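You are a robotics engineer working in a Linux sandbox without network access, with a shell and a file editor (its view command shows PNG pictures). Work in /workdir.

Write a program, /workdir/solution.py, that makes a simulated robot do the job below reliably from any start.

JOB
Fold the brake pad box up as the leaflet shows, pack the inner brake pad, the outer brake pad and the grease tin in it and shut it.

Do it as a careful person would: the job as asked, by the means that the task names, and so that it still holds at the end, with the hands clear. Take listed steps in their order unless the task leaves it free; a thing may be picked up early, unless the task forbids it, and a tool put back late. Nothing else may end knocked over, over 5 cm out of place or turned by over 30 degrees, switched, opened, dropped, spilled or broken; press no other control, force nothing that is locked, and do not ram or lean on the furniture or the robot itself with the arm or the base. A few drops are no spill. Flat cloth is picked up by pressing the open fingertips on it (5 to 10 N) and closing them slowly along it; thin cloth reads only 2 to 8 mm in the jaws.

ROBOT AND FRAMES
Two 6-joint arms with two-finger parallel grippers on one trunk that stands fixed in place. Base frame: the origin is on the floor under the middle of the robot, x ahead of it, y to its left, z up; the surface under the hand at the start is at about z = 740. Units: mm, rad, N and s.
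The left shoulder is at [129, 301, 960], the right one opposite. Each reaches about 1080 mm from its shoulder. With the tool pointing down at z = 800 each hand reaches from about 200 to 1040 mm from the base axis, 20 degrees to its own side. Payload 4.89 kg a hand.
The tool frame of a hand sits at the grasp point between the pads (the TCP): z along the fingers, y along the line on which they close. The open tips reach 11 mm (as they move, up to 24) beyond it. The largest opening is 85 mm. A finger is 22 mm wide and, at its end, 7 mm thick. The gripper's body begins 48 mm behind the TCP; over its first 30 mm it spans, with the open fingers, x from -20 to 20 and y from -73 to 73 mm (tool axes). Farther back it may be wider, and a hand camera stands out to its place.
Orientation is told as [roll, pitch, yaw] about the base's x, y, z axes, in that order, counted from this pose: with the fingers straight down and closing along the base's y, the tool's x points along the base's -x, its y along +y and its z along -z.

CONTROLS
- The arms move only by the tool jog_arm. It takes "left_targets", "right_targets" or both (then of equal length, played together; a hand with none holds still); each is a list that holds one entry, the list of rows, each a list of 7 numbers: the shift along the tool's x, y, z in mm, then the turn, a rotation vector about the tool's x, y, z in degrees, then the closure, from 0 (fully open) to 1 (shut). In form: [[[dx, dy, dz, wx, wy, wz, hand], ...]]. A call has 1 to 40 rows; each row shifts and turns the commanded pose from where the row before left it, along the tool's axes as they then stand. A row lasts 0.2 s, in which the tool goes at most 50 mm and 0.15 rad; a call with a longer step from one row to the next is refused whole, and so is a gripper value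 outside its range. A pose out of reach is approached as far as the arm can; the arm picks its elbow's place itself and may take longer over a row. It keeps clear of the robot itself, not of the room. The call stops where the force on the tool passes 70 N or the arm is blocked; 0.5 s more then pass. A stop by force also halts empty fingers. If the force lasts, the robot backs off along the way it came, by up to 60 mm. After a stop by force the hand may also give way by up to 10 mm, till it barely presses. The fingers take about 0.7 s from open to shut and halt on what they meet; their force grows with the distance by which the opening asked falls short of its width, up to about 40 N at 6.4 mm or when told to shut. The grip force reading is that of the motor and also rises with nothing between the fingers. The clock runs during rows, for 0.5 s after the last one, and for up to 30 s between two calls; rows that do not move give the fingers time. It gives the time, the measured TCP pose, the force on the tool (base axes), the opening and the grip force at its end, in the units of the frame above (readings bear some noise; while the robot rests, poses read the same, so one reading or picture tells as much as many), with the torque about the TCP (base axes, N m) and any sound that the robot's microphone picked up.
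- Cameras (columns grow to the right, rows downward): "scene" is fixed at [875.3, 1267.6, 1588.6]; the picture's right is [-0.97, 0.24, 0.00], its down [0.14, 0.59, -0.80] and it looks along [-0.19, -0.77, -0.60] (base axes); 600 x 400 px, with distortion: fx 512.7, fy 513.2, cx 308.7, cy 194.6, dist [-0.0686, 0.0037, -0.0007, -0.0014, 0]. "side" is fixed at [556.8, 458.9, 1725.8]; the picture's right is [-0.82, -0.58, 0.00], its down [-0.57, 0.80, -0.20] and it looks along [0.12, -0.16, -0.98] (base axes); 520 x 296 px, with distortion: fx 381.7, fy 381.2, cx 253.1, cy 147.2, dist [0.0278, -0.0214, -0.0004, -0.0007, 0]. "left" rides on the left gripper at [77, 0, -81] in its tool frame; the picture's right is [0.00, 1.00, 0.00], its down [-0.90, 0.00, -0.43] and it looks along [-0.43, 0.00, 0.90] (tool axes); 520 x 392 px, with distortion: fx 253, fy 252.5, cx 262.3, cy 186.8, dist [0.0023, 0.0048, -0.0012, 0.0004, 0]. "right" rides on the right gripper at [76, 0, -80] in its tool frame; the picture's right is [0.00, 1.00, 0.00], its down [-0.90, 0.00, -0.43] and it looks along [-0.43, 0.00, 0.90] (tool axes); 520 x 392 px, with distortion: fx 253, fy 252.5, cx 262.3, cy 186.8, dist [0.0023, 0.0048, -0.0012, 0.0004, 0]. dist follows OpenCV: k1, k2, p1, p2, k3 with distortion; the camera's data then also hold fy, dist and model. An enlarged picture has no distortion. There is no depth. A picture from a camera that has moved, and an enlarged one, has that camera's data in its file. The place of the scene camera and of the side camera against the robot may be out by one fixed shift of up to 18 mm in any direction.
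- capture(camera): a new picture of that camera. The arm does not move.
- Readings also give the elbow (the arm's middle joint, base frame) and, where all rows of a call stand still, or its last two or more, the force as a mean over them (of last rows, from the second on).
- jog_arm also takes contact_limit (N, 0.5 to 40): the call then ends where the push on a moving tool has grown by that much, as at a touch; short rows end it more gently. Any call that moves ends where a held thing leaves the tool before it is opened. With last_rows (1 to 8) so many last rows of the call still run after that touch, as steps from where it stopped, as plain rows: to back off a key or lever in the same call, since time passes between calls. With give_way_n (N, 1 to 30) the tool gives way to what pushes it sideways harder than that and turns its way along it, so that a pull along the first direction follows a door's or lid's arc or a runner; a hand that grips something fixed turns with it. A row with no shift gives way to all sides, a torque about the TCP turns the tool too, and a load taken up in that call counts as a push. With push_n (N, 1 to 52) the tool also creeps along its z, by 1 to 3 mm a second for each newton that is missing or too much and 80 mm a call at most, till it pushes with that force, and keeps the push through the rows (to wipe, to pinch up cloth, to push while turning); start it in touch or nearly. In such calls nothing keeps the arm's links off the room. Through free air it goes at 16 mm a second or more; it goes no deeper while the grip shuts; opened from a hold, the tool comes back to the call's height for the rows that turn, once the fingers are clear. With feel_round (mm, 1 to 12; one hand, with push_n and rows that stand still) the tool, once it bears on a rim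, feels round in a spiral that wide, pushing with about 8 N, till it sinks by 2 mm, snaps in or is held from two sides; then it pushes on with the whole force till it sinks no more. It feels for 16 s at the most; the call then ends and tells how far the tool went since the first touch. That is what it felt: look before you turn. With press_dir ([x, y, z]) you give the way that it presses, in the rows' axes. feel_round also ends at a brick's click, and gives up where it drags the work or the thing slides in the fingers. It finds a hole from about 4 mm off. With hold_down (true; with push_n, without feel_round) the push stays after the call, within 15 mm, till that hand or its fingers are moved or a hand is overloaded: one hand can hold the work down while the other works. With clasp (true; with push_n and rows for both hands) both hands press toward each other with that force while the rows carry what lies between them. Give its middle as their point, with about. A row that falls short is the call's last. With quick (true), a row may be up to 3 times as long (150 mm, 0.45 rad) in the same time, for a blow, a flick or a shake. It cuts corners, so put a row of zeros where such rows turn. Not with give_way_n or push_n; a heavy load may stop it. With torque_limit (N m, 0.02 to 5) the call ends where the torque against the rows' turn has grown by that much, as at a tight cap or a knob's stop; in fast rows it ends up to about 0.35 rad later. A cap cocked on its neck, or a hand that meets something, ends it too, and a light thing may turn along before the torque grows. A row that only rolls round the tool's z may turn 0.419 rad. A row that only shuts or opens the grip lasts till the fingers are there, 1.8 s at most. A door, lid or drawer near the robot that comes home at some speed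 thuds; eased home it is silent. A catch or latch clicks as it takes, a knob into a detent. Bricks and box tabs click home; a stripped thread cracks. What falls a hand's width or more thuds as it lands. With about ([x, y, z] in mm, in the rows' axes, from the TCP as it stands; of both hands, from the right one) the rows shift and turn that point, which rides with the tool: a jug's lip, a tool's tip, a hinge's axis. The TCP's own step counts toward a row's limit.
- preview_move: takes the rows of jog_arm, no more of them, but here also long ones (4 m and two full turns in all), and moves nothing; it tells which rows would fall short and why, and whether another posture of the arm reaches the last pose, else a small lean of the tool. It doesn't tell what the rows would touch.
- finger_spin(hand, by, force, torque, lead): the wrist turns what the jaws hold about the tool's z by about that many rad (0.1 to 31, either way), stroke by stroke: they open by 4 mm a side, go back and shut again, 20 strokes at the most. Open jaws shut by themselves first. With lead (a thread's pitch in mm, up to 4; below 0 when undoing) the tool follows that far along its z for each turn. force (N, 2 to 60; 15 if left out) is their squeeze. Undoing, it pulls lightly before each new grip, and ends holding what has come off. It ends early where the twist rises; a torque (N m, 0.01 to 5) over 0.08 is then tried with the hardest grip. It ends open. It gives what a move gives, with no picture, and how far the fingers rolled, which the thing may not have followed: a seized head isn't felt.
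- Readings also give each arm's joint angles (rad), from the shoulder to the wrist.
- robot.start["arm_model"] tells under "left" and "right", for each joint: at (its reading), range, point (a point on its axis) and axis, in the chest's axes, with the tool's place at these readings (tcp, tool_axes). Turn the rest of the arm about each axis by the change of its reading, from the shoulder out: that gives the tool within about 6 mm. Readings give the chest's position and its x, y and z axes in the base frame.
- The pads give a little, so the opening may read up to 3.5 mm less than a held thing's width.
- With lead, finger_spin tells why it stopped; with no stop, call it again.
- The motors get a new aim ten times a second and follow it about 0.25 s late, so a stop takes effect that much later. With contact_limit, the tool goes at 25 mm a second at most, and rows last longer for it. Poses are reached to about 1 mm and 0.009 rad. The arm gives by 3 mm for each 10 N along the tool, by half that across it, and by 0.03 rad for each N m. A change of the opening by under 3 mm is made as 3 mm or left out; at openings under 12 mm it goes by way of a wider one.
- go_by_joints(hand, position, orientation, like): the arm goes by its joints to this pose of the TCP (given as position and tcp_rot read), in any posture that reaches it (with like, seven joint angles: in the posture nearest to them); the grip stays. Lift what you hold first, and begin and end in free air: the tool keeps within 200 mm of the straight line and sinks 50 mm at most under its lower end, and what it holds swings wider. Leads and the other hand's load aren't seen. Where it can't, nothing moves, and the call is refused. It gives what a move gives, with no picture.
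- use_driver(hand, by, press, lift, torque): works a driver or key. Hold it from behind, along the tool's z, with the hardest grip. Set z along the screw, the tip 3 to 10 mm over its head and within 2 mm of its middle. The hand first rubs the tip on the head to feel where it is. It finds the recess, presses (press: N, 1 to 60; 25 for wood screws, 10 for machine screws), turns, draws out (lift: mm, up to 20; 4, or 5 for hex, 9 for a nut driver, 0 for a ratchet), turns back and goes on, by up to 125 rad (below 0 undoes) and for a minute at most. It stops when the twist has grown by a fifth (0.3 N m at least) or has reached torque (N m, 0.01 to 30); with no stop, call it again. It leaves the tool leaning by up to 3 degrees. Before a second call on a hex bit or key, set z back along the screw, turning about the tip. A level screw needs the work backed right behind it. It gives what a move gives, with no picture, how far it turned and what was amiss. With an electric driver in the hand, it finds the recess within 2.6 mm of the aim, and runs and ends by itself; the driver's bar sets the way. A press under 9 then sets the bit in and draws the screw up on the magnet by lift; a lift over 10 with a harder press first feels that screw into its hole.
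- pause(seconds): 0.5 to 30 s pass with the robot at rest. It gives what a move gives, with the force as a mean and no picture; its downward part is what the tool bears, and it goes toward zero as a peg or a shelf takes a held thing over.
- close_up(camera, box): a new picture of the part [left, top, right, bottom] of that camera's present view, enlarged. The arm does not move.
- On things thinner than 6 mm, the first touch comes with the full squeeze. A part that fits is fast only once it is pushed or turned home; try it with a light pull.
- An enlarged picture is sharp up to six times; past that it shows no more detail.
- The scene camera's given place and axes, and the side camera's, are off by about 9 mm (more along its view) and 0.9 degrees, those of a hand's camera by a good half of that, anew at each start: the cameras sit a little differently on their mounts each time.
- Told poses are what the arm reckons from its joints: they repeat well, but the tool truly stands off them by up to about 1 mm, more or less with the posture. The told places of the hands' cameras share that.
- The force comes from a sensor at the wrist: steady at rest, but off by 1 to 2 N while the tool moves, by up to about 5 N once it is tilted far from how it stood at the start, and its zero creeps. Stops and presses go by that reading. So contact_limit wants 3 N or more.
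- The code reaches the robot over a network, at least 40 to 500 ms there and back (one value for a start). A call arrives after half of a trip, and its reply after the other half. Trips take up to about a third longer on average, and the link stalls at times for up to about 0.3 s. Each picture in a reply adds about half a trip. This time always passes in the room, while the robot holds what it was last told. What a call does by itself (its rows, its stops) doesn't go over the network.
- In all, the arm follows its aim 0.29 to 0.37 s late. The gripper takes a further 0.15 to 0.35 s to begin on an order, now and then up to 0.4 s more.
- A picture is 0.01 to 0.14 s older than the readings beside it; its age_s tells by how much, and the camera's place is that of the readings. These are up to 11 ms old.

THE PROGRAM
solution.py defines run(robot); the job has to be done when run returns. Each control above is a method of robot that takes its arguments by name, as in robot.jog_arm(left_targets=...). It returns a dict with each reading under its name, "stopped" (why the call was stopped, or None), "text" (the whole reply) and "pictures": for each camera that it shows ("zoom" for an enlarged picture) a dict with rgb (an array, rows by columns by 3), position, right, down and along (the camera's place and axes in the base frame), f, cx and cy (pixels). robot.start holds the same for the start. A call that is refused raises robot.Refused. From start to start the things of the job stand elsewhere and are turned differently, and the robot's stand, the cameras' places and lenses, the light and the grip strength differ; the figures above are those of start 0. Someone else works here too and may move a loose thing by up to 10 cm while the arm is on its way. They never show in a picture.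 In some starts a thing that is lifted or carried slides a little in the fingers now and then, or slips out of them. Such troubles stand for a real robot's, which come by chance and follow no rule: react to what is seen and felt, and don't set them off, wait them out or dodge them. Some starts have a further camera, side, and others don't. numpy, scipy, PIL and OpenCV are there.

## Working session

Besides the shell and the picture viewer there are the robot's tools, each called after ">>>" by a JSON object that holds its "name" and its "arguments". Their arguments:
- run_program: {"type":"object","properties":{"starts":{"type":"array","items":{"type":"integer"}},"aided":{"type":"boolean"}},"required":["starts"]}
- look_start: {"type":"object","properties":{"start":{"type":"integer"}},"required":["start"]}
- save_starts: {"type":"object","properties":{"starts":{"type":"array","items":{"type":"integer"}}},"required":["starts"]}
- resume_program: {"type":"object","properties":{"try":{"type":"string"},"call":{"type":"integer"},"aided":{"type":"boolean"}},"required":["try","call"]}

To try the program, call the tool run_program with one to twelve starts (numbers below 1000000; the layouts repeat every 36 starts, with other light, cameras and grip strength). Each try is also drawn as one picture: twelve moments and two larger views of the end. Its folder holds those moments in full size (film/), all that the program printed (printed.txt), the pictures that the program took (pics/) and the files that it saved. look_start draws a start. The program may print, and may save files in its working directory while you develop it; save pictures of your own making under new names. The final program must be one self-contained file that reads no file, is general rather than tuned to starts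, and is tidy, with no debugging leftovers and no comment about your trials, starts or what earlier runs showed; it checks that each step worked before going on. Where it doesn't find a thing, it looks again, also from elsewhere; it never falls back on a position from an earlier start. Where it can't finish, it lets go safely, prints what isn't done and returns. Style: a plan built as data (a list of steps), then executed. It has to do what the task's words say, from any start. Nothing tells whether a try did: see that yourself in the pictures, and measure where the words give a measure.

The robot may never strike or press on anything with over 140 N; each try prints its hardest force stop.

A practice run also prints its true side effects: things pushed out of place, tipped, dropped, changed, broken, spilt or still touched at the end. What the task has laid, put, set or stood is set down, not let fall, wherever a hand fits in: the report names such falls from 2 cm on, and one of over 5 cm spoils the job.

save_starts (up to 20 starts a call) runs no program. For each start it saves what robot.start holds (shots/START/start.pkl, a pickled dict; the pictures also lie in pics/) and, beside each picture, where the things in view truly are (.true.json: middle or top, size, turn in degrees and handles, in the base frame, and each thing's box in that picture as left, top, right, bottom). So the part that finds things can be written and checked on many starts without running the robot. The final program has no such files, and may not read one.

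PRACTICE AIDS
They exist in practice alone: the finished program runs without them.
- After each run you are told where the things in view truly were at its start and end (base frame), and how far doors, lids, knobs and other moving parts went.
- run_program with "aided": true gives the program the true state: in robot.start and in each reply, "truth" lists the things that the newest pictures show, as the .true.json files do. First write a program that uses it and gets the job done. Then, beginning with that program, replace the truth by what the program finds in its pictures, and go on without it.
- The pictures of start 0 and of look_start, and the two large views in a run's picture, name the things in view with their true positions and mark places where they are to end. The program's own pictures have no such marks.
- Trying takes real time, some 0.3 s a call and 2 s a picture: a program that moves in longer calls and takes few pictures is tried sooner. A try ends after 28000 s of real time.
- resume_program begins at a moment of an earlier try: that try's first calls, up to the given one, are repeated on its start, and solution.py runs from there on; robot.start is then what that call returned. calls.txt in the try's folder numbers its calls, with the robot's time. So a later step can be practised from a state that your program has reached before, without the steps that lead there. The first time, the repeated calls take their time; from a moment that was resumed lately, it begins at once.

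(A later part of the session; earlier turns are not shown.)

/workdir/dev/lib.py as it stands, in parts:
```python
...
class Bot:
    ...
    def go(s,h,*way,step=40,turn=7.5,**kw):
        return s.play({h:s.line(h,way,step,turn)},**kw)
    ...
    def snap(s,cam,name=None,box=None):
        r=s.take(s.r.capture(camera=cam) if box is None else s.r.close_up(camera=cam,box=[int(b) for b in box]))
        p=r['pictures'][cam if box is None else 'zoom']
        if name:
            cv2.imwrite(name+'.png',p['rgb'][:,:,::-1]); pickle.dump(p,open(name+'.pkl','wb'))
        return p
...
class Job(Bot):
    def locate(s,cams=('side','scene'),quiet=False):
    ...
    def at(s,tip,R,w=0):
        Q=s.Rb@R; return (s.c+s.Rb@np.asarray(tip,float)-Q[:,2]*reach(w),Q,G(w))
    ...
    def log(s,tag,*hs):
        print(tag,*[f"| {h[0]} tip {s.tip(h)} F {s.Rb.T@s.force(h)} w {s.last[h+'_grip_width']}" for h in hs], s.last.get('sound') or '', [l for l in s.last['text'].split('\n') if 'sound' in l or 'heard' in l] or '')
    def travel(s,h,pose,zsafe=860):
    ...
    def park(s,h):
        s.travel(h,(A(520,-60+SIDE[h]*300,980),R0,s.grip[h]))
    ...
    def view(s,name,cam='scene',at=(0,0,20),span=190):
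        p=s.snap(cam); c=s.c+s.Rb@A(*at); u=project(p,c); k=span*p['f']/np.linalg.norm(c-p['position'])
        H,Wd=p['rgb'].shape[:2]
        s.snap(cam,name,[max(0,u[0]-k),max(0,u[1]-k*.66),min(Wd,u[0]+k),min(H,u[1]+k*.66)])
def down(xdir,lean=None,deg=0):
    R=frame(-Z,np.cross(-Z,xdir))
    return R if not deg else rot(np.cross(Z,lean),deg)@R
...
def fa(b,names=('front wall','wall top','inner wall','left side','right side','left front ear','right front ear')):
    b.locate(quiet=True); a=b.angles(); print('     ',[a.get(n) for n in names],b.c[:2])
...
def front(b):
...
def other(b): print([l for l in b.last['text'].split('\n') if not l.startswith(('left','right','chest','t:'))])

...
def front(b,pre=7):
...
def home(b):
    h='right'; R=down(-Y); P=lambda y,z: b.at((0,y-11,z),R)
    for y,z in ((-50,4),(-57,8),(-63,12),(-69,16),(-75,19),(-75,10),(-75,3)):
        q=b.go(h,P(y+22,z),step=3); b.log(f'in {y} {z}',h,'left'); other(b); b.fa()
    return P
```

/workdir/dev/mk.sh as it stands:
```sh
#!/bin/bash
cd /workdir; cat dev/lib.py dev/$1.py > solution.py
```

>>> {"name": "resume_program", "arguments": {"try": "027_start23", "call": 69, "aided": true}}

```text
start 23: the program ran to its end; ended at 299 s after 51 calls; force stops 0; side effects: none; picture: runs/032_start23/film.png
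truly, at the start (base frame, mm): brake pad box middle [624.0, -117.0, 741.0], turned 91.0 degrees; inner brake pad middle [1053.0, -308.0, 749.0], turned -116.0 degrees; brake pad box inside top [622.0, -117.0, 743.0], turned 91.0 degrees; outer brake pad middle [889.0, -267.0, 749.0], turned -6.0 degrees; grease tin middle [752.0, -313.0, 749.0], turned -32.0 degrees; box leaflet middle [718.0, -519.0, 873.0], turned -178.0 degrees; brake pad box right back ear middle [527.0, -6.0, 741.0], turned to 0.0 degrees (shut 90.0, open 0.0); brake pad box right side middle [622.0, -4.0, 741.0], turned to 0.0 degrees (shut 90.0, open 0.0); brake pad box right lid wing middle [433.0, -17.0, 741.0], turned to 0.0 degrees (shut 90.0, open 0.0); brake pad box back wall middle [528.0, -119.0, 741.0], turned to -0.0 degrees (shut 90.0, open 0.0); brake pad box right front ear middle [720.0, -3.0, 741.0], turned to -0.0 degrees (shut 90.0, open 0.0); brake pad box lid middle [438.0, -120.0, 741.0], turned to 0.0 degrees (shut 90.0, open 0.0); brake pad box front wall middle [720.0, -116.0, 741.0], turned to -0.0 degrees (shut 90.0, open 0.0); brake pad box left back ear middle [531.0, -231.0, 741.0], turned to 0.0 degrees (shut 90.0, open 0.0); brake pad box wall top middle [745.0, -115.0, 741.0], turned to -0.0 degrees (shut 90.0, open 0.0); brake pad box left side middle [626.0, -230.0, 741.0], turned to 0.0 degrees (shut 90.0, open 0.0)
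truly, at the end (base frame, mm): brake pad box middle [627.0, -116.0, 741.0], turned 92.0 degrees; inner brake pad middle [1053.0, -308.0, 749.0], turned -116.0 degrees; brake pad box inside top [625.0, -116.0, 743.0], turned 92.0 degrees; outer brake pad middle [889.0, -267.0, 749.0], turned -6.0 degrees; grease tin middle [752.0, -313.0, 749.0], turned -32.0 degrees; brake pad box left back ear middle [558.0, -186.0, 762.0], turned to 86.4 degrees (shut 90.0, open 0.0); brake pad box left lid wing middle [442.0, -227.0, 742.0], turned to -0.0 degrees (shut 90.0, open 0.0); brake pad box left side middle [631.0, -207.0, 763.0], turned to 91.7 degrees (shut 90.0, open 0.0); box leaflet middle [718.0, -519.0, 873.0], turned -178.0 degrees; brake pad box left front ear middle [701.0, -177.0, 762.0], turned to 89.6 degrees (shut 90.0, open 0.0); brake pad box back wall middle [531.0, -120.0, 742.0], turned to 0.0 degrees (shut 90.0, open 0.0); brake pad box lid middle [441.0, -124.0, 742.0], turned to -0.0 degrees (shut 90.0, open 0.0); brake pad box right side middle [623.0, -25.0, 763.0], turned to 91.1 degrees (shut 90.0, open 0.0); brake pad box wall top middle [698.0, -113.0, 785.0], turned to 82.9 degrees (shut 90.0, open 0.0); brake pad box right lid wing middle [434.0, -21.0, 742.0], turned to 0.0 degrees (shut 90.0, open 0.0); brake pad box right back ear middle [552.0, -52.0, 762.0], turned to 86.7 degrees (shut 90.0, open 0.0)
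truly, parts that move: brake pad box right back ear turns from 90 (shut) to 0 (open) degrees: 0 at the start, 0 to 86.8 on the way, 86.7 at the end; brake pad box right side turns from 90 (shut) to 0 (open) degrees: 0 at the start, 0 to 92.1 on the way, 91.1 at the end; brake pad box right lid wing turns from 90 (shut) to 0 (open) degrees: 0 at the start, 0 to 0 on the way, 0 at the end; brake pad box back wall turns from 90 (shut) to 0 (open) degrees: -0 at the start, -0 to 0.3 on the way, 0 at the end; brake pad box right front ear turns from 90 (shut) to 0 (open) degrees: -0 at the start, -0 to 89.9 on the way, 89.6 at the end; brake pad box lid turns from 90 (shut) to 0 (open) degrees: 0 at the start, -0.3 to 0 on the way, -0 at the end; brake pad box front wall turns from 90 (shut) to 0 (open) degrees: -0 at the start, -0 to 90.5 on the way, 89.4 at the end; brake pad box left back ear turns from 90 (shut) to 0 (open) degrees: 0 at the start, 0 to 86.6 on the way, 86.4 at the end
cmd restored
    box [ 628.  -117.4] 91.1 tilt 0 {'R side': 92, 'R back ear': 87, 'R front ear': 87, 'L front ear': 89, 'L back ear': 87, 'L side': 92}
hold | l tip [14.1 40.8  4.6] F [ 4.9  6.5 29.3] w 0.0  
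pre | r tip [  -1.4 -175.1    0.2] F [ -0.4 -21.8   0.8] w 0.0  
lifted | r tip [  -0.8 -155.5   39. ] F [-1.4 -7.6  3.5] w 0.0  
      [0.8, 41.6, 14.6, 92.1, 91.9, 88.6, 86.6] [ 626.8 -118.2]
p | r tip [  0.5 -55.4  53.7] F [ 1.  -2.5  4. ] w 0.0  
      [90.4, 67.4, 9.2, 92.1, 91.1, 89.8, 89.8] [ 627.8 -118.2]
down | r tip [  0.3 -30.8   7. ] F [0.7 2.5 2. ] w 0.0  
      [90.3, 98.2, 44.2, 91.7, 91.2, 89.8, 89.8] [ 628.2 -118.2]
hold | l tip [14.  40.8  4.7] F [ 1.6 -2.6 42.3] w 0.0  
resume 257.9
in -50 4 | r tip [  0.4 -36.6   3.3] F [-0.   5.6 -1.8] w 0.0 | l tip [14.  40.8  4.7] F [ 1.7 -2.6 42.2] w 0.0  
[]
      [88.4, 97.8, 54.3, 91.7, 91.2, 89.5, 89.5] [ 628.2 -118.4]
in -57 8 | r tip [  0.6 -40.5   5.3] F [ 0.3  9.8 -4.8] w 0.0 | l tip [14.3 40.5  4.7] F [ 1.3 -3.  42.1] w 0.0  
[]
      [88.5, 96.4, 61.6, 91.7, 91.2, 89.5, 89.5] [ 628.8 -118.4]
in -63 12 | r tip [  1.4 -43.8  10.3] F [ 0.6 18.7 -2.9] w 0.0 | l tip [14.3 40.   4.7] F [ 0.9 -6.2 41.6] w 0.0  
[]
      [88.4, 90.1, 70.8, 91.7, 91.2, 89.5, 89.5] [ 630.  -117.8]
in -69 16 | r tip [  1.  -49.9  13.9] F [-0.5 19.9 -2.4] w 0.0 | l tip [13.7 40.5  4.7] F [ 0.3 -8.8 41.3] w 0.0  
[]
      [88.6, 76.4, 92.5, 91.7, 91.1, 89.5, 89.5] [ 631.  -117.8]
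in -75 19 | r tip [  1.5 -55.6  16.6] F [ 0.9 19.5 -3.7] w 0.0 | l tip [14.2 40.6  4.5] F [  0.2 -12.   40.7] w 0.0  
[]
      [89.9, 70.2, 109.6, 91.7, 91.1, 89.6, 89.6] [ 632.2 -117.4]
in -75 10 | r tip [  1.3 -55.6  15.5] F [-0.8 27.8 13.8] w 0.0 | l tip [13.9 41.4  4.6] F [ -0.4 -14.   39.6] w 0.0  
[]
      [89.5, 80.4, 100.1, 91.7, 91.2, 89.6, 89.5] [ 632.6 -117.2]
in -75 3 | r tip [  1.6 -55.6   9.3] F [-0.9 27.3 15.8] w 0.0 | l tip [13.8 41.6  4.6] F [ -0.7 -15.   39.4] w 0.0  
[]
      [89.5, 82.1, 98.5, 91.7, 91.2, 89.6, 89.5] [ 632.8 -117.2]
      [89.4, 82.9, 96.1, 91.7, 91.2, 89.6, 89.6] [ 632.2 -117.2]
      [None, 82.9, None, 91.7, 91.1, 89.6, None] [ 627.  -116.3]
```

```bash
cd /workdir
tail -8 runs/032_start23/calls.txt
cat > dev/e15.py <<'EOF'
def run(robot):
    b=Job(robot); b.locate(); h='right'; R=down(-Y)
    b.view('v0',span=120,at=(0,-50,20))
    b.travel(h,b.at((0,-70,58),R))
    for z in (44,40,36,32):
        b.go(h,b.at((0,-70,z),R),step=3); b.log(f'top {z}',h); other(b); b.fa()
    print(b.last['text'],[k for k in b.last])
    b.go(h,b.at((0,-70,60),R)); b.fa()
    b.travel(h,b.at((0,-20,120),down(Y))); b.snap('right','w0')
    b.park(h); b.fa()
EOF
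dev/mk.sh e15
```

```text
113 282.1 s capture
114 282.6 s capture
115 291.3 s jog_arm
116 296.2 s jog_arm
117 296.6 s capture
118 297.2 s capture
119 297.9 s capture
120 298.3 s close_up
```

```bash
cd /workdir; ls; ls dev runs | head -80
```

```text
dev
pics
runs
shots
solution.py
start0
tmp
dev:
e1.py
e10.py
e11.py
e12.py
e13.py
e14.py
e15.py
e2.py
e3.py
e4.py
e5.py
e6.py
e7.py
e8.py
e9.py
kin.py
lib.py
mk.sh

runs:
003_start4
004_start10
005_start10
006_start10
007_start10
008_start10
009_start10
010_start23
011_start23
012_start23
013_start23
014_start23
015_start23
016_start23
017_start23
018_start23
019_start23
020_start23
021_start23
022_start23
023_start23
024_start23
025_start23
026_start23
027_start23
028_start23
029_start23
030_start23
031_start23
032_start23
```

```bash
cd /workdir; cat dev/lib.py; cat dev/e15.py; cat dev/mk.sh
```

```text
import numpy as np, cv2, json, pickle
from scipy.spatial.transform import Rotation as Rot
R0=np.diag([-1.,1,-1])
def A(*a): return np.array(a,float)
def unit(v): v=np.asarray(v,float); return v/np.linalg.norm(v)
def rot(axis,deg): return Rot.from_rotvec(unit(axis)*np.radians(deg)).as_matrix()
X,Y,Z=np.eye(3)
def frame(z,y):
    z=unit(z); y=unit(np.asarray(y,float)-z*np.dot(y,z)); return np.column_stack([np.cross(y,z),y,z])
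class Bot:
    def __init__(s,robot):
        s.r=robot; s.last=robot.start; s.cmd={}; s.grip={}; s.truth={}; s.n=0
        s.take(robot.start)
        for h in ('left','right'):
            s.cmd[h]=s.pose(h); s.grip[h]=float(np.clip(1-s.last[h+'_grip_width']/85.2,0,1))
        s.hist=[]
        if s.last['t']>0:
            import glob
            for f in sorted(glob.glob('/workdir/runs/*/cmdlog.pkl')):
                for t,pl,pr,cmd,grip in pickle.load(open(f,'rb')):
                    if abs(t-s.last['t'])<.06 and np.allclose(pl+pr,s.last['left_position']+s.last['right_position'],atol=.5): s.cmd,s.grip=dict(cmd),dict(grip); print('cmd restored')
    def take(s,r):
        if 'left_position' in r: s.last=r
        for t in r.get('truth') or []: s.truth[t['name'].replace('brake pad box ','')]=t
        return r
    def pose(s,h):
        return np.array(s.last[h+'_position'],float), Rot.from_euler('xyz',s.last[h+'_tcp_rot']).as_matrix()@R0
    def force(s,h): return np.array(s.last[h+'_contact_force'],float)
    def rows(s,h,pts):
        p,R=s.cmd[h]; out=[]
        for q,Q,g in pts:
            out.append([*map(float,R.T@(q-p)),*map(float,np.degrees(Rot.from_matrix(R.T@Q).as_rotvec())),float(g)]); p,R=q,Q
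        return out
    def line(s,h,way,step=40,turn=7.5):
        p,R=s.cmd[h]; g0=s.grip[h]; out=[]
        for w in way:
            q=p if w[0] is None else np.asarray(w[0],float); Q=R if w[1] is None else w[1]
            g=w[2] if len(w)>2 and w[2] is not None else g0
            st=w[3] if len(w)>3 else step
            rv=Rot.from_matrix(Q@R.T).as_rotvec()
            n=int(max(1,np.ceil(np.linalg.norm(q-p)/st-1e-6),np.ceil(np.degrees(np.linalg.norm(rv))/turn-1e-6)))
            for i in range(1,n+1): out.append((p+(q-p)*i/n,Rot.from_rotvec(rv*i/n).as_matrix()@R,g))
            p,R,g0=q,Q,g
        return out
    def play(s,paths,**kw):
        n=max(len(v) for v in paths.values())
        paths={h:v+[v[-1]]*(n-len(v)) for h,v in paths.items()}
        for i in range(0,n,40):
            part={h:v[i:i+40] for h,v in paths.items()}
            r=s.take(s.r.jog_arm(**{h+'_targets':[s.rows(h,v)] for h,v in part.items()},**kw)); s.n+=1
            for h,v in part.items():
                s.cmd[h]=v[-1][:2]; s.grip[h]=v[-1][2]
                err=np.linalg.norm(s.pose(h)[0]-s.cmd[h][0])
                if err>30 and not r['stopped']: print('  short',h,round(err,1),r['text'][-200:])
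                if r['stopped'] or 'push_n' in kw or err>30: s.cmd[h]=s.pose(h)
            s.hist.append((r['t'],list(r['left_position']),list(r['right_position']),dict(s.cmd),dict(s.grip))); pickle.dump(s.hist,open('cmdlog.pkl','wb'))
            if r['stopped']:
                if 'contact_limit' in kw or 'held thing' in r['stopped']: print('   (',r['stopped'][:70],')'); break
                print('  stopped:',r['stopped'],{h:(s.pose(h)[0],s.force(h)) for h in paths}); raise SystemExit
        return r
    def go(s,h,*way,step=40,turn=7.5,**kw):
        return s.play({h:s.line(h,way,step,turn)},**kw)
    def both(s,lw,rw,step=40,turn=7.5,**kw):
        return s.play({'left':s.line('left',lw,step,turn),'right':s.line('right',rw,step,turn)},**kw)
    def show(s,tag,hs=('left','right')):
        o=f"{tag} t={s.last['t']:.1f}"
        for h in hs:
            p,R=s.pose(h); o+=f" | {h[0]} p={np.round(p,1).tolist()} e={np.round(p-s.cmd[h][0],1).tolist()} F={s.last[h+'_contact_force']} w={s.last[h+'_grip_width']}"
        print(o)
    def snap(s,cam,name=None,box=None):
        r=s.take(s.r.capture(camera=cam) if box is None else s.r.close_up(camera=cam,box=[int(b) for b in box]))
        p=r['pictures'][cam if box is None else 'zoom']
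        if name:
            cv2.imwrite(name+'.png',p['rgb'][:,:,::-1]); pickle.dump(p,open(name+'.pkl','wb'))
        return p
    def angles(s):
        return {k:t['now'] for k,t in s.truth.items() if 'now' in t}
def project(p,P):
    d=np.asarray(P,float)-p['position']; z=d@p['along']; x=d@p['right']/z; y=d@p['down']/z
    if 'dist' in p:
        k1,k2,p1,p2,k3=p['dist']; r2=x*x+y*y; f=1+k1*r2+k2*r2*r2+k3*r2**3
        x,y=x*f+2*p1*x*y+p2*(r2+2*x*x), y*f+p1*(r2+2*y*y)+2*p2*x*y
    return np.stack([p['f']*x+p['cx'],p.get('fy',p['f'])*y+p['cy']],-1)

def reach(w): return 11+np.sqrt(57.5**2-(37-(85.2-w)/2)**2)-44
def G(w): return float(np.clip(1-w/85.2,0,1))
def ang(b,*names,cams=('side','scene')):
    b.truth={}
    for c in cams: b.snap(c)
    a=b.angles(); t=b.truth.get('brake pad box',{})
    print('   ',{k:v for k,v in a.items() if abs(v)>0.5 or k in names},t.get('centre'),t.get('yaw'),t.get('tilt'))
SIDE={'left':1,'right':-1}
def ik(hand,p,R):
    """Vectorised: joint angles, link points."""
    s=SIDE[hand]; p=np.atleast_2d(p); R=R.reshape(-1,3,3)
    B=A(60,420*s,960); z=R[:,:,2]; W=p-242*z; d=W-B
    rho=np.maximum(np.hypot(d[:,0],d[:,1]),135)
    phi=np.arctan2(d[:,1],d[:,0])+s*np.arcsin(134/rho)
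    e=np.stack([np.cos(phi),np.sin(phi),0*phi],1); n=np.stack([-np.sin(phi),np.cos(phi),0*phi],1)
    a=np.cross(z,n); a/=np.maximum(np.linalg.norm(a,axis=1,keepdims=True),1e-6)
    P=W-100*a; r=((P-B)*e).sum(1); h=P[:,2]-960; D=np.hypot(r,h)
    q3=np.arccos(np.clip((D*D-425**2-392**2)/(2*425*392),-1,1))
    q1=np.arctan2(r,h)-np.arctan2(392*np.sin(q3),425+392*np.cos(q3))
    q4=q1+q3-np.arctan2((a*e).sum(1),a[:,2])+np.pi/2
    q5=np.arccos(np.clip(-s*(z*n).sum(1),-1,1))
    q6=s*np.arctan2((R[:,:,1]*a).sum(1)*-1,(R[:,:,0]*a).sum(1)*-1)
    E=B+425*(np.sin(q1)[:,None]*e+np.cos(q1)[:,None]*Z)
    return dict(q=np.stack([-s*phi,q1,q3,q4,q5,q6],1),D=D,B=B+0*W,E=E,P=P,W=W,n=-s*n,a=a,z=z)
np.set_printoptions(suppress=True,precision=1)
OTHER={'left':'right','right':'left'}
class Job(Bot):
    def locate(s,cams=('side','scene'),quiet=False):
        s.truth={}
        for c in cams: s.snap(c)
        T=s.truth; t=T['brake pad box']; c=A(*t['centre'][:2]); y=np.radians(t['yaw'])
        P=[(0,0)];Q=[c]
        for n,p in (('left side',(-91.5,0)),('right side',(91.5,0)),('front wall',(0,-74)),('back wall',(0,74))):
            if n in T: P.append(p);Q.append(T[n]['pivot'][:2])
        P=np.array(P,float);Q=np.array(Q,float)
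        if len(P)>2:
            a=P-P.mean(0);b=Q-Q.mean(0); y2=np.arctan2((a[:,0]*b[:,1]-a[:,1]*b[:,0]).sum(),(a*b).sum())
            y=y+.6*((y2-y+np.pi)%(2*np.pi)-np.pi)
        s.Rb=rot(Z,np.degrees(y)); s.c=A(*(Q.mean(0)-s.Rb[:2,:2]@P.mean(0)),740)
        if not quiet: print('    box',s.c[:2],round(np.degrees(y),1),'tilt',t['tilt'],{k.replace('left','L').replace('right','R'):round(v) for k,v in s.angles().items() if abs(v)>0.9})
    def at(s,tip,R,w=0):
        Q=s.Rb@R; return (s.c+s.Rb@np.asarray(tip,float)-Q[:,2]*reach(w),Q,G(w))
    def tip(s,h):
        p,R=s.pose(h); return s.Rb.T@(p+R[:,2]*reach(s.last[h+'_grip_width'])-s.c)
    def log(s,tag,*hs):
        print(tag,*[f"| {h[0]} tip {s.tip(h)} F {s.Rb.T@s.force(h)} w {s.last[h+'_grip_width']}" for h in hs], s.last.get('sound') or '', [l for l in s.last['text'].split('\n') if 'sound' in l or 'heard' in l] or '')
    def travel(s,h,pose,zsafe=860):
        p,R=s.cmd[h]; q,Q,g=pose
        up=A(p[0],p[1],max(p[2],zsafe)); over=A(q[0],q[1],max(q[2],zsafe))
        def split(p,R):
            v=np.cross(-Z,R[:,2]); n=np.linalg.norm(v); v=v/max(n,1e-9)*np.arctan2(n,-R[2,2])
            F=Rot.from_rotvec(-v).as_matrix()@R; yaw=np.arctan2(-F[1,0],-F[0,0])
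            phi=-SIDE[h]*ik(h,p,R)['q'][0,0]
            return v,phi+(yaw-phi+np.pi)%(2*np.pi)-np.pi
        v0,y0=split(up,R); v1,y1=split(over,Q)
        n=int(max(1,np.ceil(abs(y1-y0)/.4),np.ceil(np.linalg.norm(v1-v0)/.4)))
        way=[(up,R)]+[(up+(over-up)*t,Rot.from_rotvec(v0+(v1-v0)*t).as_matrix()@rot(Z,np.degrees(y0+(y1-y0)*t))@R0,g) for t in np.arange(1,n+1)/n]+[(q,Q,g)]
        return s.go(h,*way)
    def park(s,h):
        s.travel(h,(A(520,-60+SIDE[h]*300,980),R0,s.grip[h]))
    def hold(s,h,tip,R,depth=15,w=0):
        s.travel(h,s.at(A(*tip)+Z*10,R,w)); s.go(h,s.at(A(*tip)-Z*depth,R,w),step=4); s.log('hold',h)
    def view(s,name,cam='scene',at=(0,0,20),span=190):
        p=s.snap(cam); c=s.c+s.Rb@A(*at); u=project(p,c); k=span*p['f']/np.linalg.norm(c-p['position'])
        H,Wd=p['rgb'].shape[:2]
        s.snap(cam,name,[max(0,u[0]-k),max(0,u[1]-k*.66),min(Wd,u[0]+k),min(H,u[1]+k*.66)])
def down(xdir,lean=None,deg=0):
    R=frame(-Z,np.cross(-Z,xdir))
    return R if not deg else rot(np.cross(Z,lean),deg)@R
def sc(t): return np.sin(np.radians(t)),np.cos(np.radians(t))
def lift(b,h,H,out,L,R,pre=8,top=50,half=11):
    """H hinge point at table level"""
    P=lambda r,z: b.at(H+out*(r+half)+Z*z,R)
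    b.travel(h,P(L+6,12))
    way=[P(L+6,-1.5)+(4,),P(L-pre,-1.5)+(2,)]
    for t in np.arange(2.5,top+.1,2.5):
        s_,c_=sc(t); way.append(P((L-pre*(1-t/200))*c_,-1+(L-pre*1.3)*s_))
    b.go(h,*way); b.log('lifted',h)
    b.go(h,P(L+8,-1+(L-pre*1.3)*s_)+(8,),P(L+8,2)+(8,))
def push(b,h,H,out,L,R,t0,t1,r=33,half=11):
    def P(t):
        s_,c_=sc(t)
        if t<90: return b.at(H+out*(half+L*c_+1.5*s_)+Z*max(2,(r+1.5)*s_-(90-t)*.25),R)
        return b.at(H+out*(half+r*c_+1.5*s_)+Z*(1.5+r*s_-1.5*c_),R)
    return b.go(h,*[P(t) for t in np.linspace(t0,t1,int(abs(t1-t0)/5)+1)],step=6)

def ear(b,h,s,e,al=74,top=160):
    sa,ca=sc(al); hd=A(s*ca,0,sa); m=A(-s*sa,0,ca); H=A(s*91.5,e*70.7,1.5)
    R=down(s*X,s*X,10)
    def P(be,up=0):
        sb,cb=sc(be); d=e*cb*Y+sb*m; n=e*sb*Y-cb*m
        off=1.5+11*abs(cb)+7*abs(sb)
        return b.at(H+hd*(20+up)+d*33+n*off,R)
    b.travel(h,P(-35,45))
    b.go(h,P(-35)+(12,),*[P(t) for t in np.arange(-20,top+.1,10)]); b.log(f'ear {s} {e}',h)
    b.go(h,P(top-25),P(top-50)); b.go(h,(b.cmd[h][0]+Z*50,None),step=15)
def lift(b,h,H,out,L,R,pre=8,top=50,half=11):
    P=lambda r,z: b.at(H+out*(r+half)+Z*z,R)
    b.travel(h,P(L+6,12))
    way=[P(L+6,-2)+(4,),P(L+1,-2)+(2,),P(L-pre,-5)+(2,),P(L-pre,-5),P(L-pre,-1)+(1,)]
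    for t in np.arange(2,top+.1,2):
        s_,c_=sc(t); way.append(P((L-pre*(1-t/200))*c_,-1+(L-pre*1.3)*s_))
    b.go(h,*way); b.log('lifted',h); b.fa()
    b.go(h,P(L+8,-1+(L-pre*1.3)*s_)+(8,),P(L+8,2)+(8,))
def fa(b,names=('front wall','wall top','inner wall','left side','right side','left front ear','right front ear')):
    b.locate(quiet=True); a=b.angles(); print('     ',[a.get(n) for n in names],b.c[:2])
Job.fa=fa
def chain(phi,th,r):
    """outer-face point on the inner wall; phi front wall angle, th inner wall direction from vertical"""
    curl=th+90-phi; top=curl*np.interp(curl,[70,180],[.27,.5])
    d=lambda a: A(-sc(a)[1],sc(a)[0]); n=lambda a: A(-sc(a)[0],-sc(a)[1])
    return A(-74,1.5)+43*d(phi)+7*d(phi+top)+r*d(phi+curl)+1.5*n(phi+curl)
def ear(b,h,s,e,al=88,top=160,t0=-80):
    sa,ca=sc(al); hd=A(s*ca,0,sa); m=A(-s*sa,0,ca); H=A(s*91.5,e*70.7,1.5)
    R=down(s*X,s*X,5)
    def P(be,up=0):
        sb,cb=sc(be); d=e*cb*Y+sb*m; n=e*sb*Y-cb*m
        off=1.5+11*abs(cb)+10*abs(sb)
        return b.at(H+hd*(22+up)+d*33+n*off,R)
    b.travel(h,P(t0,45))
    b.go(h,P(t0)+(12,),*[P(t) for t in np.arange(t0+10,top+.1,10)]); b.log(f'ear {s} {e}',h); b.r.pause(seconds=1.5)
    b.go(h,P(top-25),P(top-50)); b.go(h,(b.cmd[h][0]+Z*50,None),step=15)
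def sides(b):
    hand={1:'left',-1:'right'}
    for s in (-1,1):
        h=hand[s]; o=OTHER[h]
        if s==-1: b.park(h)
        b.hold(o,(-s*40,0,3),down(-s*X,-s*X,15))
        R=down(s*X); H=A(s*91.5,0,0)
        lift(b,h,H,s*X,43,R)
        push(b,h,H,s*X,43,R,10,180); b.log('over',h); b.r.pause(seconds=6)
        push(b,h,H,s*X,43,R,180,70)
        if s==-1: b.travel(h,b.at((-150,0,100),R)); b.travel(o,b.at((160,0,100),down(X)))
    b.locate()
    for e in (-1,1): ear(b,'left',1,e)
    b.travel('left',b.at((140,0,110),down(X))); b.travel('right',b.at((-160,0,110),down(-X)))
    b.hold('left',(40,0,3),down(X,X,15),depth=8)
    for e in (-1,1): ear(b,'right',-1,e)
    b.park('right'); b.park('left'); b.locate()

def upright(b):
    S=lambda s,x,z: b.at((s*(x+11),0,z),down(s*X))
    b.travel('left',S(1,115,28)); b.travel('right',S(-1,115,28))
    b.both([S(1,90,28),S(1,90,28),S(1,110,28)],[S(-1,90,28),S(-1,90,28),S(-1,110,28)],step=4); b.fa()
    b.park('right')
def front(b):
    b.hold('left',(15,40,3),down(X,unit(A(1,1,0)),20),depth=14)
    h='right'; R=down(-Y); H=A(0,-120.5,0)
    lift(b,h,H,-Y,42.6,R,pre=7,top=70)
    P=lambda y,z: b.at((-15,y-11,z),R)
    b.go(h,*[P(y,z) for y,z in ((-160,4),(-150,14),(-140,28),(-125,42),(-110,52),(-95,60))],step=3)
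    b.go(h,*[P(*chain(phi,th,r)) for phi,th,r in ((68,50,25),(75,70,24),(80,90,24))],step=3); b.log('p',h); b.fa()
    b.go(h,*[P(y+22,z) for y,z in ((-49,51),(-47,43),(-48,33),(-53,24),(-60,17),(-66,13),(-70.5,10))],step=3); b.log('in',h); b.fa(); other(b)
    return P
def other(b): print([l for l in b.last['text'].split('\n') if not l.startswith(('left','right','chest','t:'))])

def ear(b,h,s,e,top=160,t0=-85,z=7,r=35):
    H=A(s*91.5,e*70.7,0); R=down(s*X)
    def P(be,up=0):
        sb,cb=sc(be); d=e*cb*Y-s*sb*X; n=e*sb*Y+s*cb*X
        return b.at(H+Z*(np.interp(be,[50,95],[z,24])+up)+d*r+n*(1.5+11*abs(cb)+10*abs(sb)),R)
    b.travel(h,P(t0,55))
    b.go(h,P(t0)+(12,))
    q=b.go(h,*[P(t) for t in np.arange(t0+5,top+.1,10)],contact_limit=12); b.log(f'ear {s} {e}',h)
    if q['stopped']: print(q['stopped']); b.locate(); raise SystemExit
    b.r.pause(seconds=1.5)
    b.go(h,P(top-25),P(top-50)); b.go(h,(b.cmd[h][0]+Z*60,None),step=15)

def front(b,pre=7):
    b.hold('left',(15,40,3),down(X,unit(A(1,1,0)),20),depth=14)
    h='right'; R=down(-Y); H=A(0,-120.5,0)
    lift(b,h,H,-Y,42.6,R,pre=pre,top=70)
    P=lambda y,z: b.at((-15,y-11,z),R)
    b.go(h,*[P(y,z) for y,z in ((-160,4),(-150,14),(-140,28),(-125,42),(-110,52),(-95,60))],step=3)
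    b.go(h,*[P(*chain(phi,th,r)) for phi,th,r in ((68,50,25),(75,70,24),(80,90,24))],step=3); b.log('p',h); b.fa()
    for y,z in ((-44,51),(-43,35),(-43,6),(-52,7),(-60,8.5),(-66,10),(-71,10)):
        q=b.go(h,P(y+22,z),step=3,contact_limit=25); b.log(f'in {y} {z}',h); other(b); b.fa()
        if q['stopped']: break
    return P
def lift2(b,h,H,out,L,R,pre=7,end=2.5,top=45,half=11):
    P=lambda r,z: b.at(H+out*(r+half)+Z*z,R)
    b.travel(h,P(L+6,12))
    b.go(h,P(L+6,-2)+(4,),P(L+1,-2)+(2,),P(L-pre,-5)+(2,),P(L-pre,-5)); b.log('pre',h)
    way=[P(L-pre,-1)+(1,)]
    for t in np.arange(2,top+.1,2):
        s_,c_=sc(t); k=np.interp(t,[8,28],[pre,end]); way.append(P((L-k)*c_,-1+(L-1.3*k)*s_))
    b.go(h,*way); b.log('lifted',h); b.fa()
    b.go(h,P(L+8,-1+(L-k*1.3)*s_)+(8,))
def front(b,pre=7,end=2.5):
    b.hold('left',(15,40,3),down(X,unit(A(1,1,0)),20),depth=14)
    h='right'
    lift2(b,h,A(0,-117,0),-Y,46,down(-Y),pre,end,top=50); b.fa()
    R=down(-X); W=50
    P=lambda y,z,w=W: b.at((-10,y-w/2,z),R,w)
    b.travel(h,P(-183,4),zsafe=800)
    b.go(h,*[P(y,z) for y,z in ((-173,4),(-163,12),(-153,24),(-138,37),(-123,47),(-108,55),(-91,62))],step=3); b.log('p',h); b.fa()
    for y,z in ((-76,66),(-62,64),(-52,58),(-45,50),(-43,35),(-43,5)):
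        q=b.go(h,P(y,z),step=3,contact_limit=25); b.log(f'in {y} {z}',h); b.fa()
        if q['stopped']: raise SystemExit
    for y,z,w in ((-43,5,34),(-52,5,25),(-59,7,18),(-63,9,13),(-70.7,10,0),(-70.7,4,0)):
        b.go(h,P(y,z,w),P(y,z,w),P(y,z,w),P(y,z,w),step=3); b.log(f'pinch {y} {z} {w}',h); other(b); b.fa()
    return P
def front(b,pre=7,end=2.5):
    b.hold('left',(15,40,3),down(X,unit(A(1,1,0)),20),depth=14)
    h='right'; R=down(-Y)
    lift2(b,h,A(0,-117,0),-Y,46,R,pre,end,top=56); b.fa()
    P=lambda y,z: b.at((0,y-11,z),R)
    b.go(h,P(-170,0),step=8)
    for seg in (((-162,0),(-156,8),(-150,14),(-140,24)),((-125,38),(-110,50)),((-95,59),(-78,65),(-62,66))):
        b.go(h,*[P(y,z) for y,z in seg],step=3); b.log('p',h); b.fa()
    b.go(h,P(-90,66),P(-125,60),step=8); b.fa()
    R=down(-X); W=50
    P=lambda y,z,w=W: b.at((-10,y-w/2,z),R,w)
    b.travel(h,P(-135,59),zsafe=800); print('resume',b.last['t'])
    for y,z in ((-108,60),(-91,63),(-76,65),(-62,63),(-52,57),(-45,49),(-43,35),(-43,4)):
        q=b.go(h,P(y,z),step=3,contact_limit=25); b.log(f'in {y} {z}',h); b.fa()
        if q['stopped']: raise SystemExit
    for y,z,w in ((-43,3,34),(-52,3,25),(-59,5,18),(-63,7,13),(-70.7,8,0),(-70.7,2,0)):
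        b.go(h,P(y,z,w),P(y,z,w),P(y,z,w),P(y,z,w),step=3); b.log(f'pinch {y} {z} {w}',h); other(b); b.fa()
    return P
def front(b,pre=7,end=2.5):
    Rh=down(X,unit(A(1,1,0)),20)
    b.hold('left',(15,40,3),Rh,depth=14)
    h='right'; R=down(-Y)
    lift2(b,h,A(0,-117,0),-Y,46,R,pre,end,top=56)
    P=lambda y,z: b.at((0,y-11,z),R)
    b.go(h,P(-170,0),step=8)
    b.go(h,*[P(y,z) for y,z in ((-162,0),(-156,8),(-150,14),(-140,24),(-125,38),(-110,50),(-95,59),(-78,63),(-62,62),(-50,57),(-43,50))],step=3); b.log('p',h); b.fa()
    b.go(h,P(-22,49),P(-21,35),P(-21,4),step=3); b.log('down',h); b.fa()
    b.go('left',(b.cmd['left'][0]+b.Rb@A(0,5,-8),None),step=2); b.log('hold','left'); print('resume',b.last['t'])
    home(b)
    return P
def home(b):
    h='right'; R=down(-Y); P=lambda y,z: b.at((0,y-11,z),R)
    for y,z in ((-50,4),(-57,8),(-63,12),(-69,16),(-75,19),(-75,10),(-75,3)):
        q=b.go(h,P(y+22,z),step=3); b.log(f'in {y} {z}',h,'left'); other(b); b.fa()
    return P
def run(robot):
    b=Job(robot); b.locate(); h='right'; R=down(-Y)
    b.view('v0',span=120,at=(0,-50,20))
    b.travel(h,b.at((0,-70,58),R))
    for z in (44,40,36,32):
        b.go(h,b.at((0,-70,z),R),step=3); b.log(f'top {z}',h); other(b); b.fa()
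    print(b.last['text'],[k for k in b.last])
    b.go(h,b.at((0,-70,60),R)); b.fa()
    b.travel(h,b.at((0,-20,120),down(Y))); b.snap('right','w0')
    b.park(h); b.fa()
#!/bin/bash
cd /workdir; cat dev/lib.py dev/$1.py > solution.py
```

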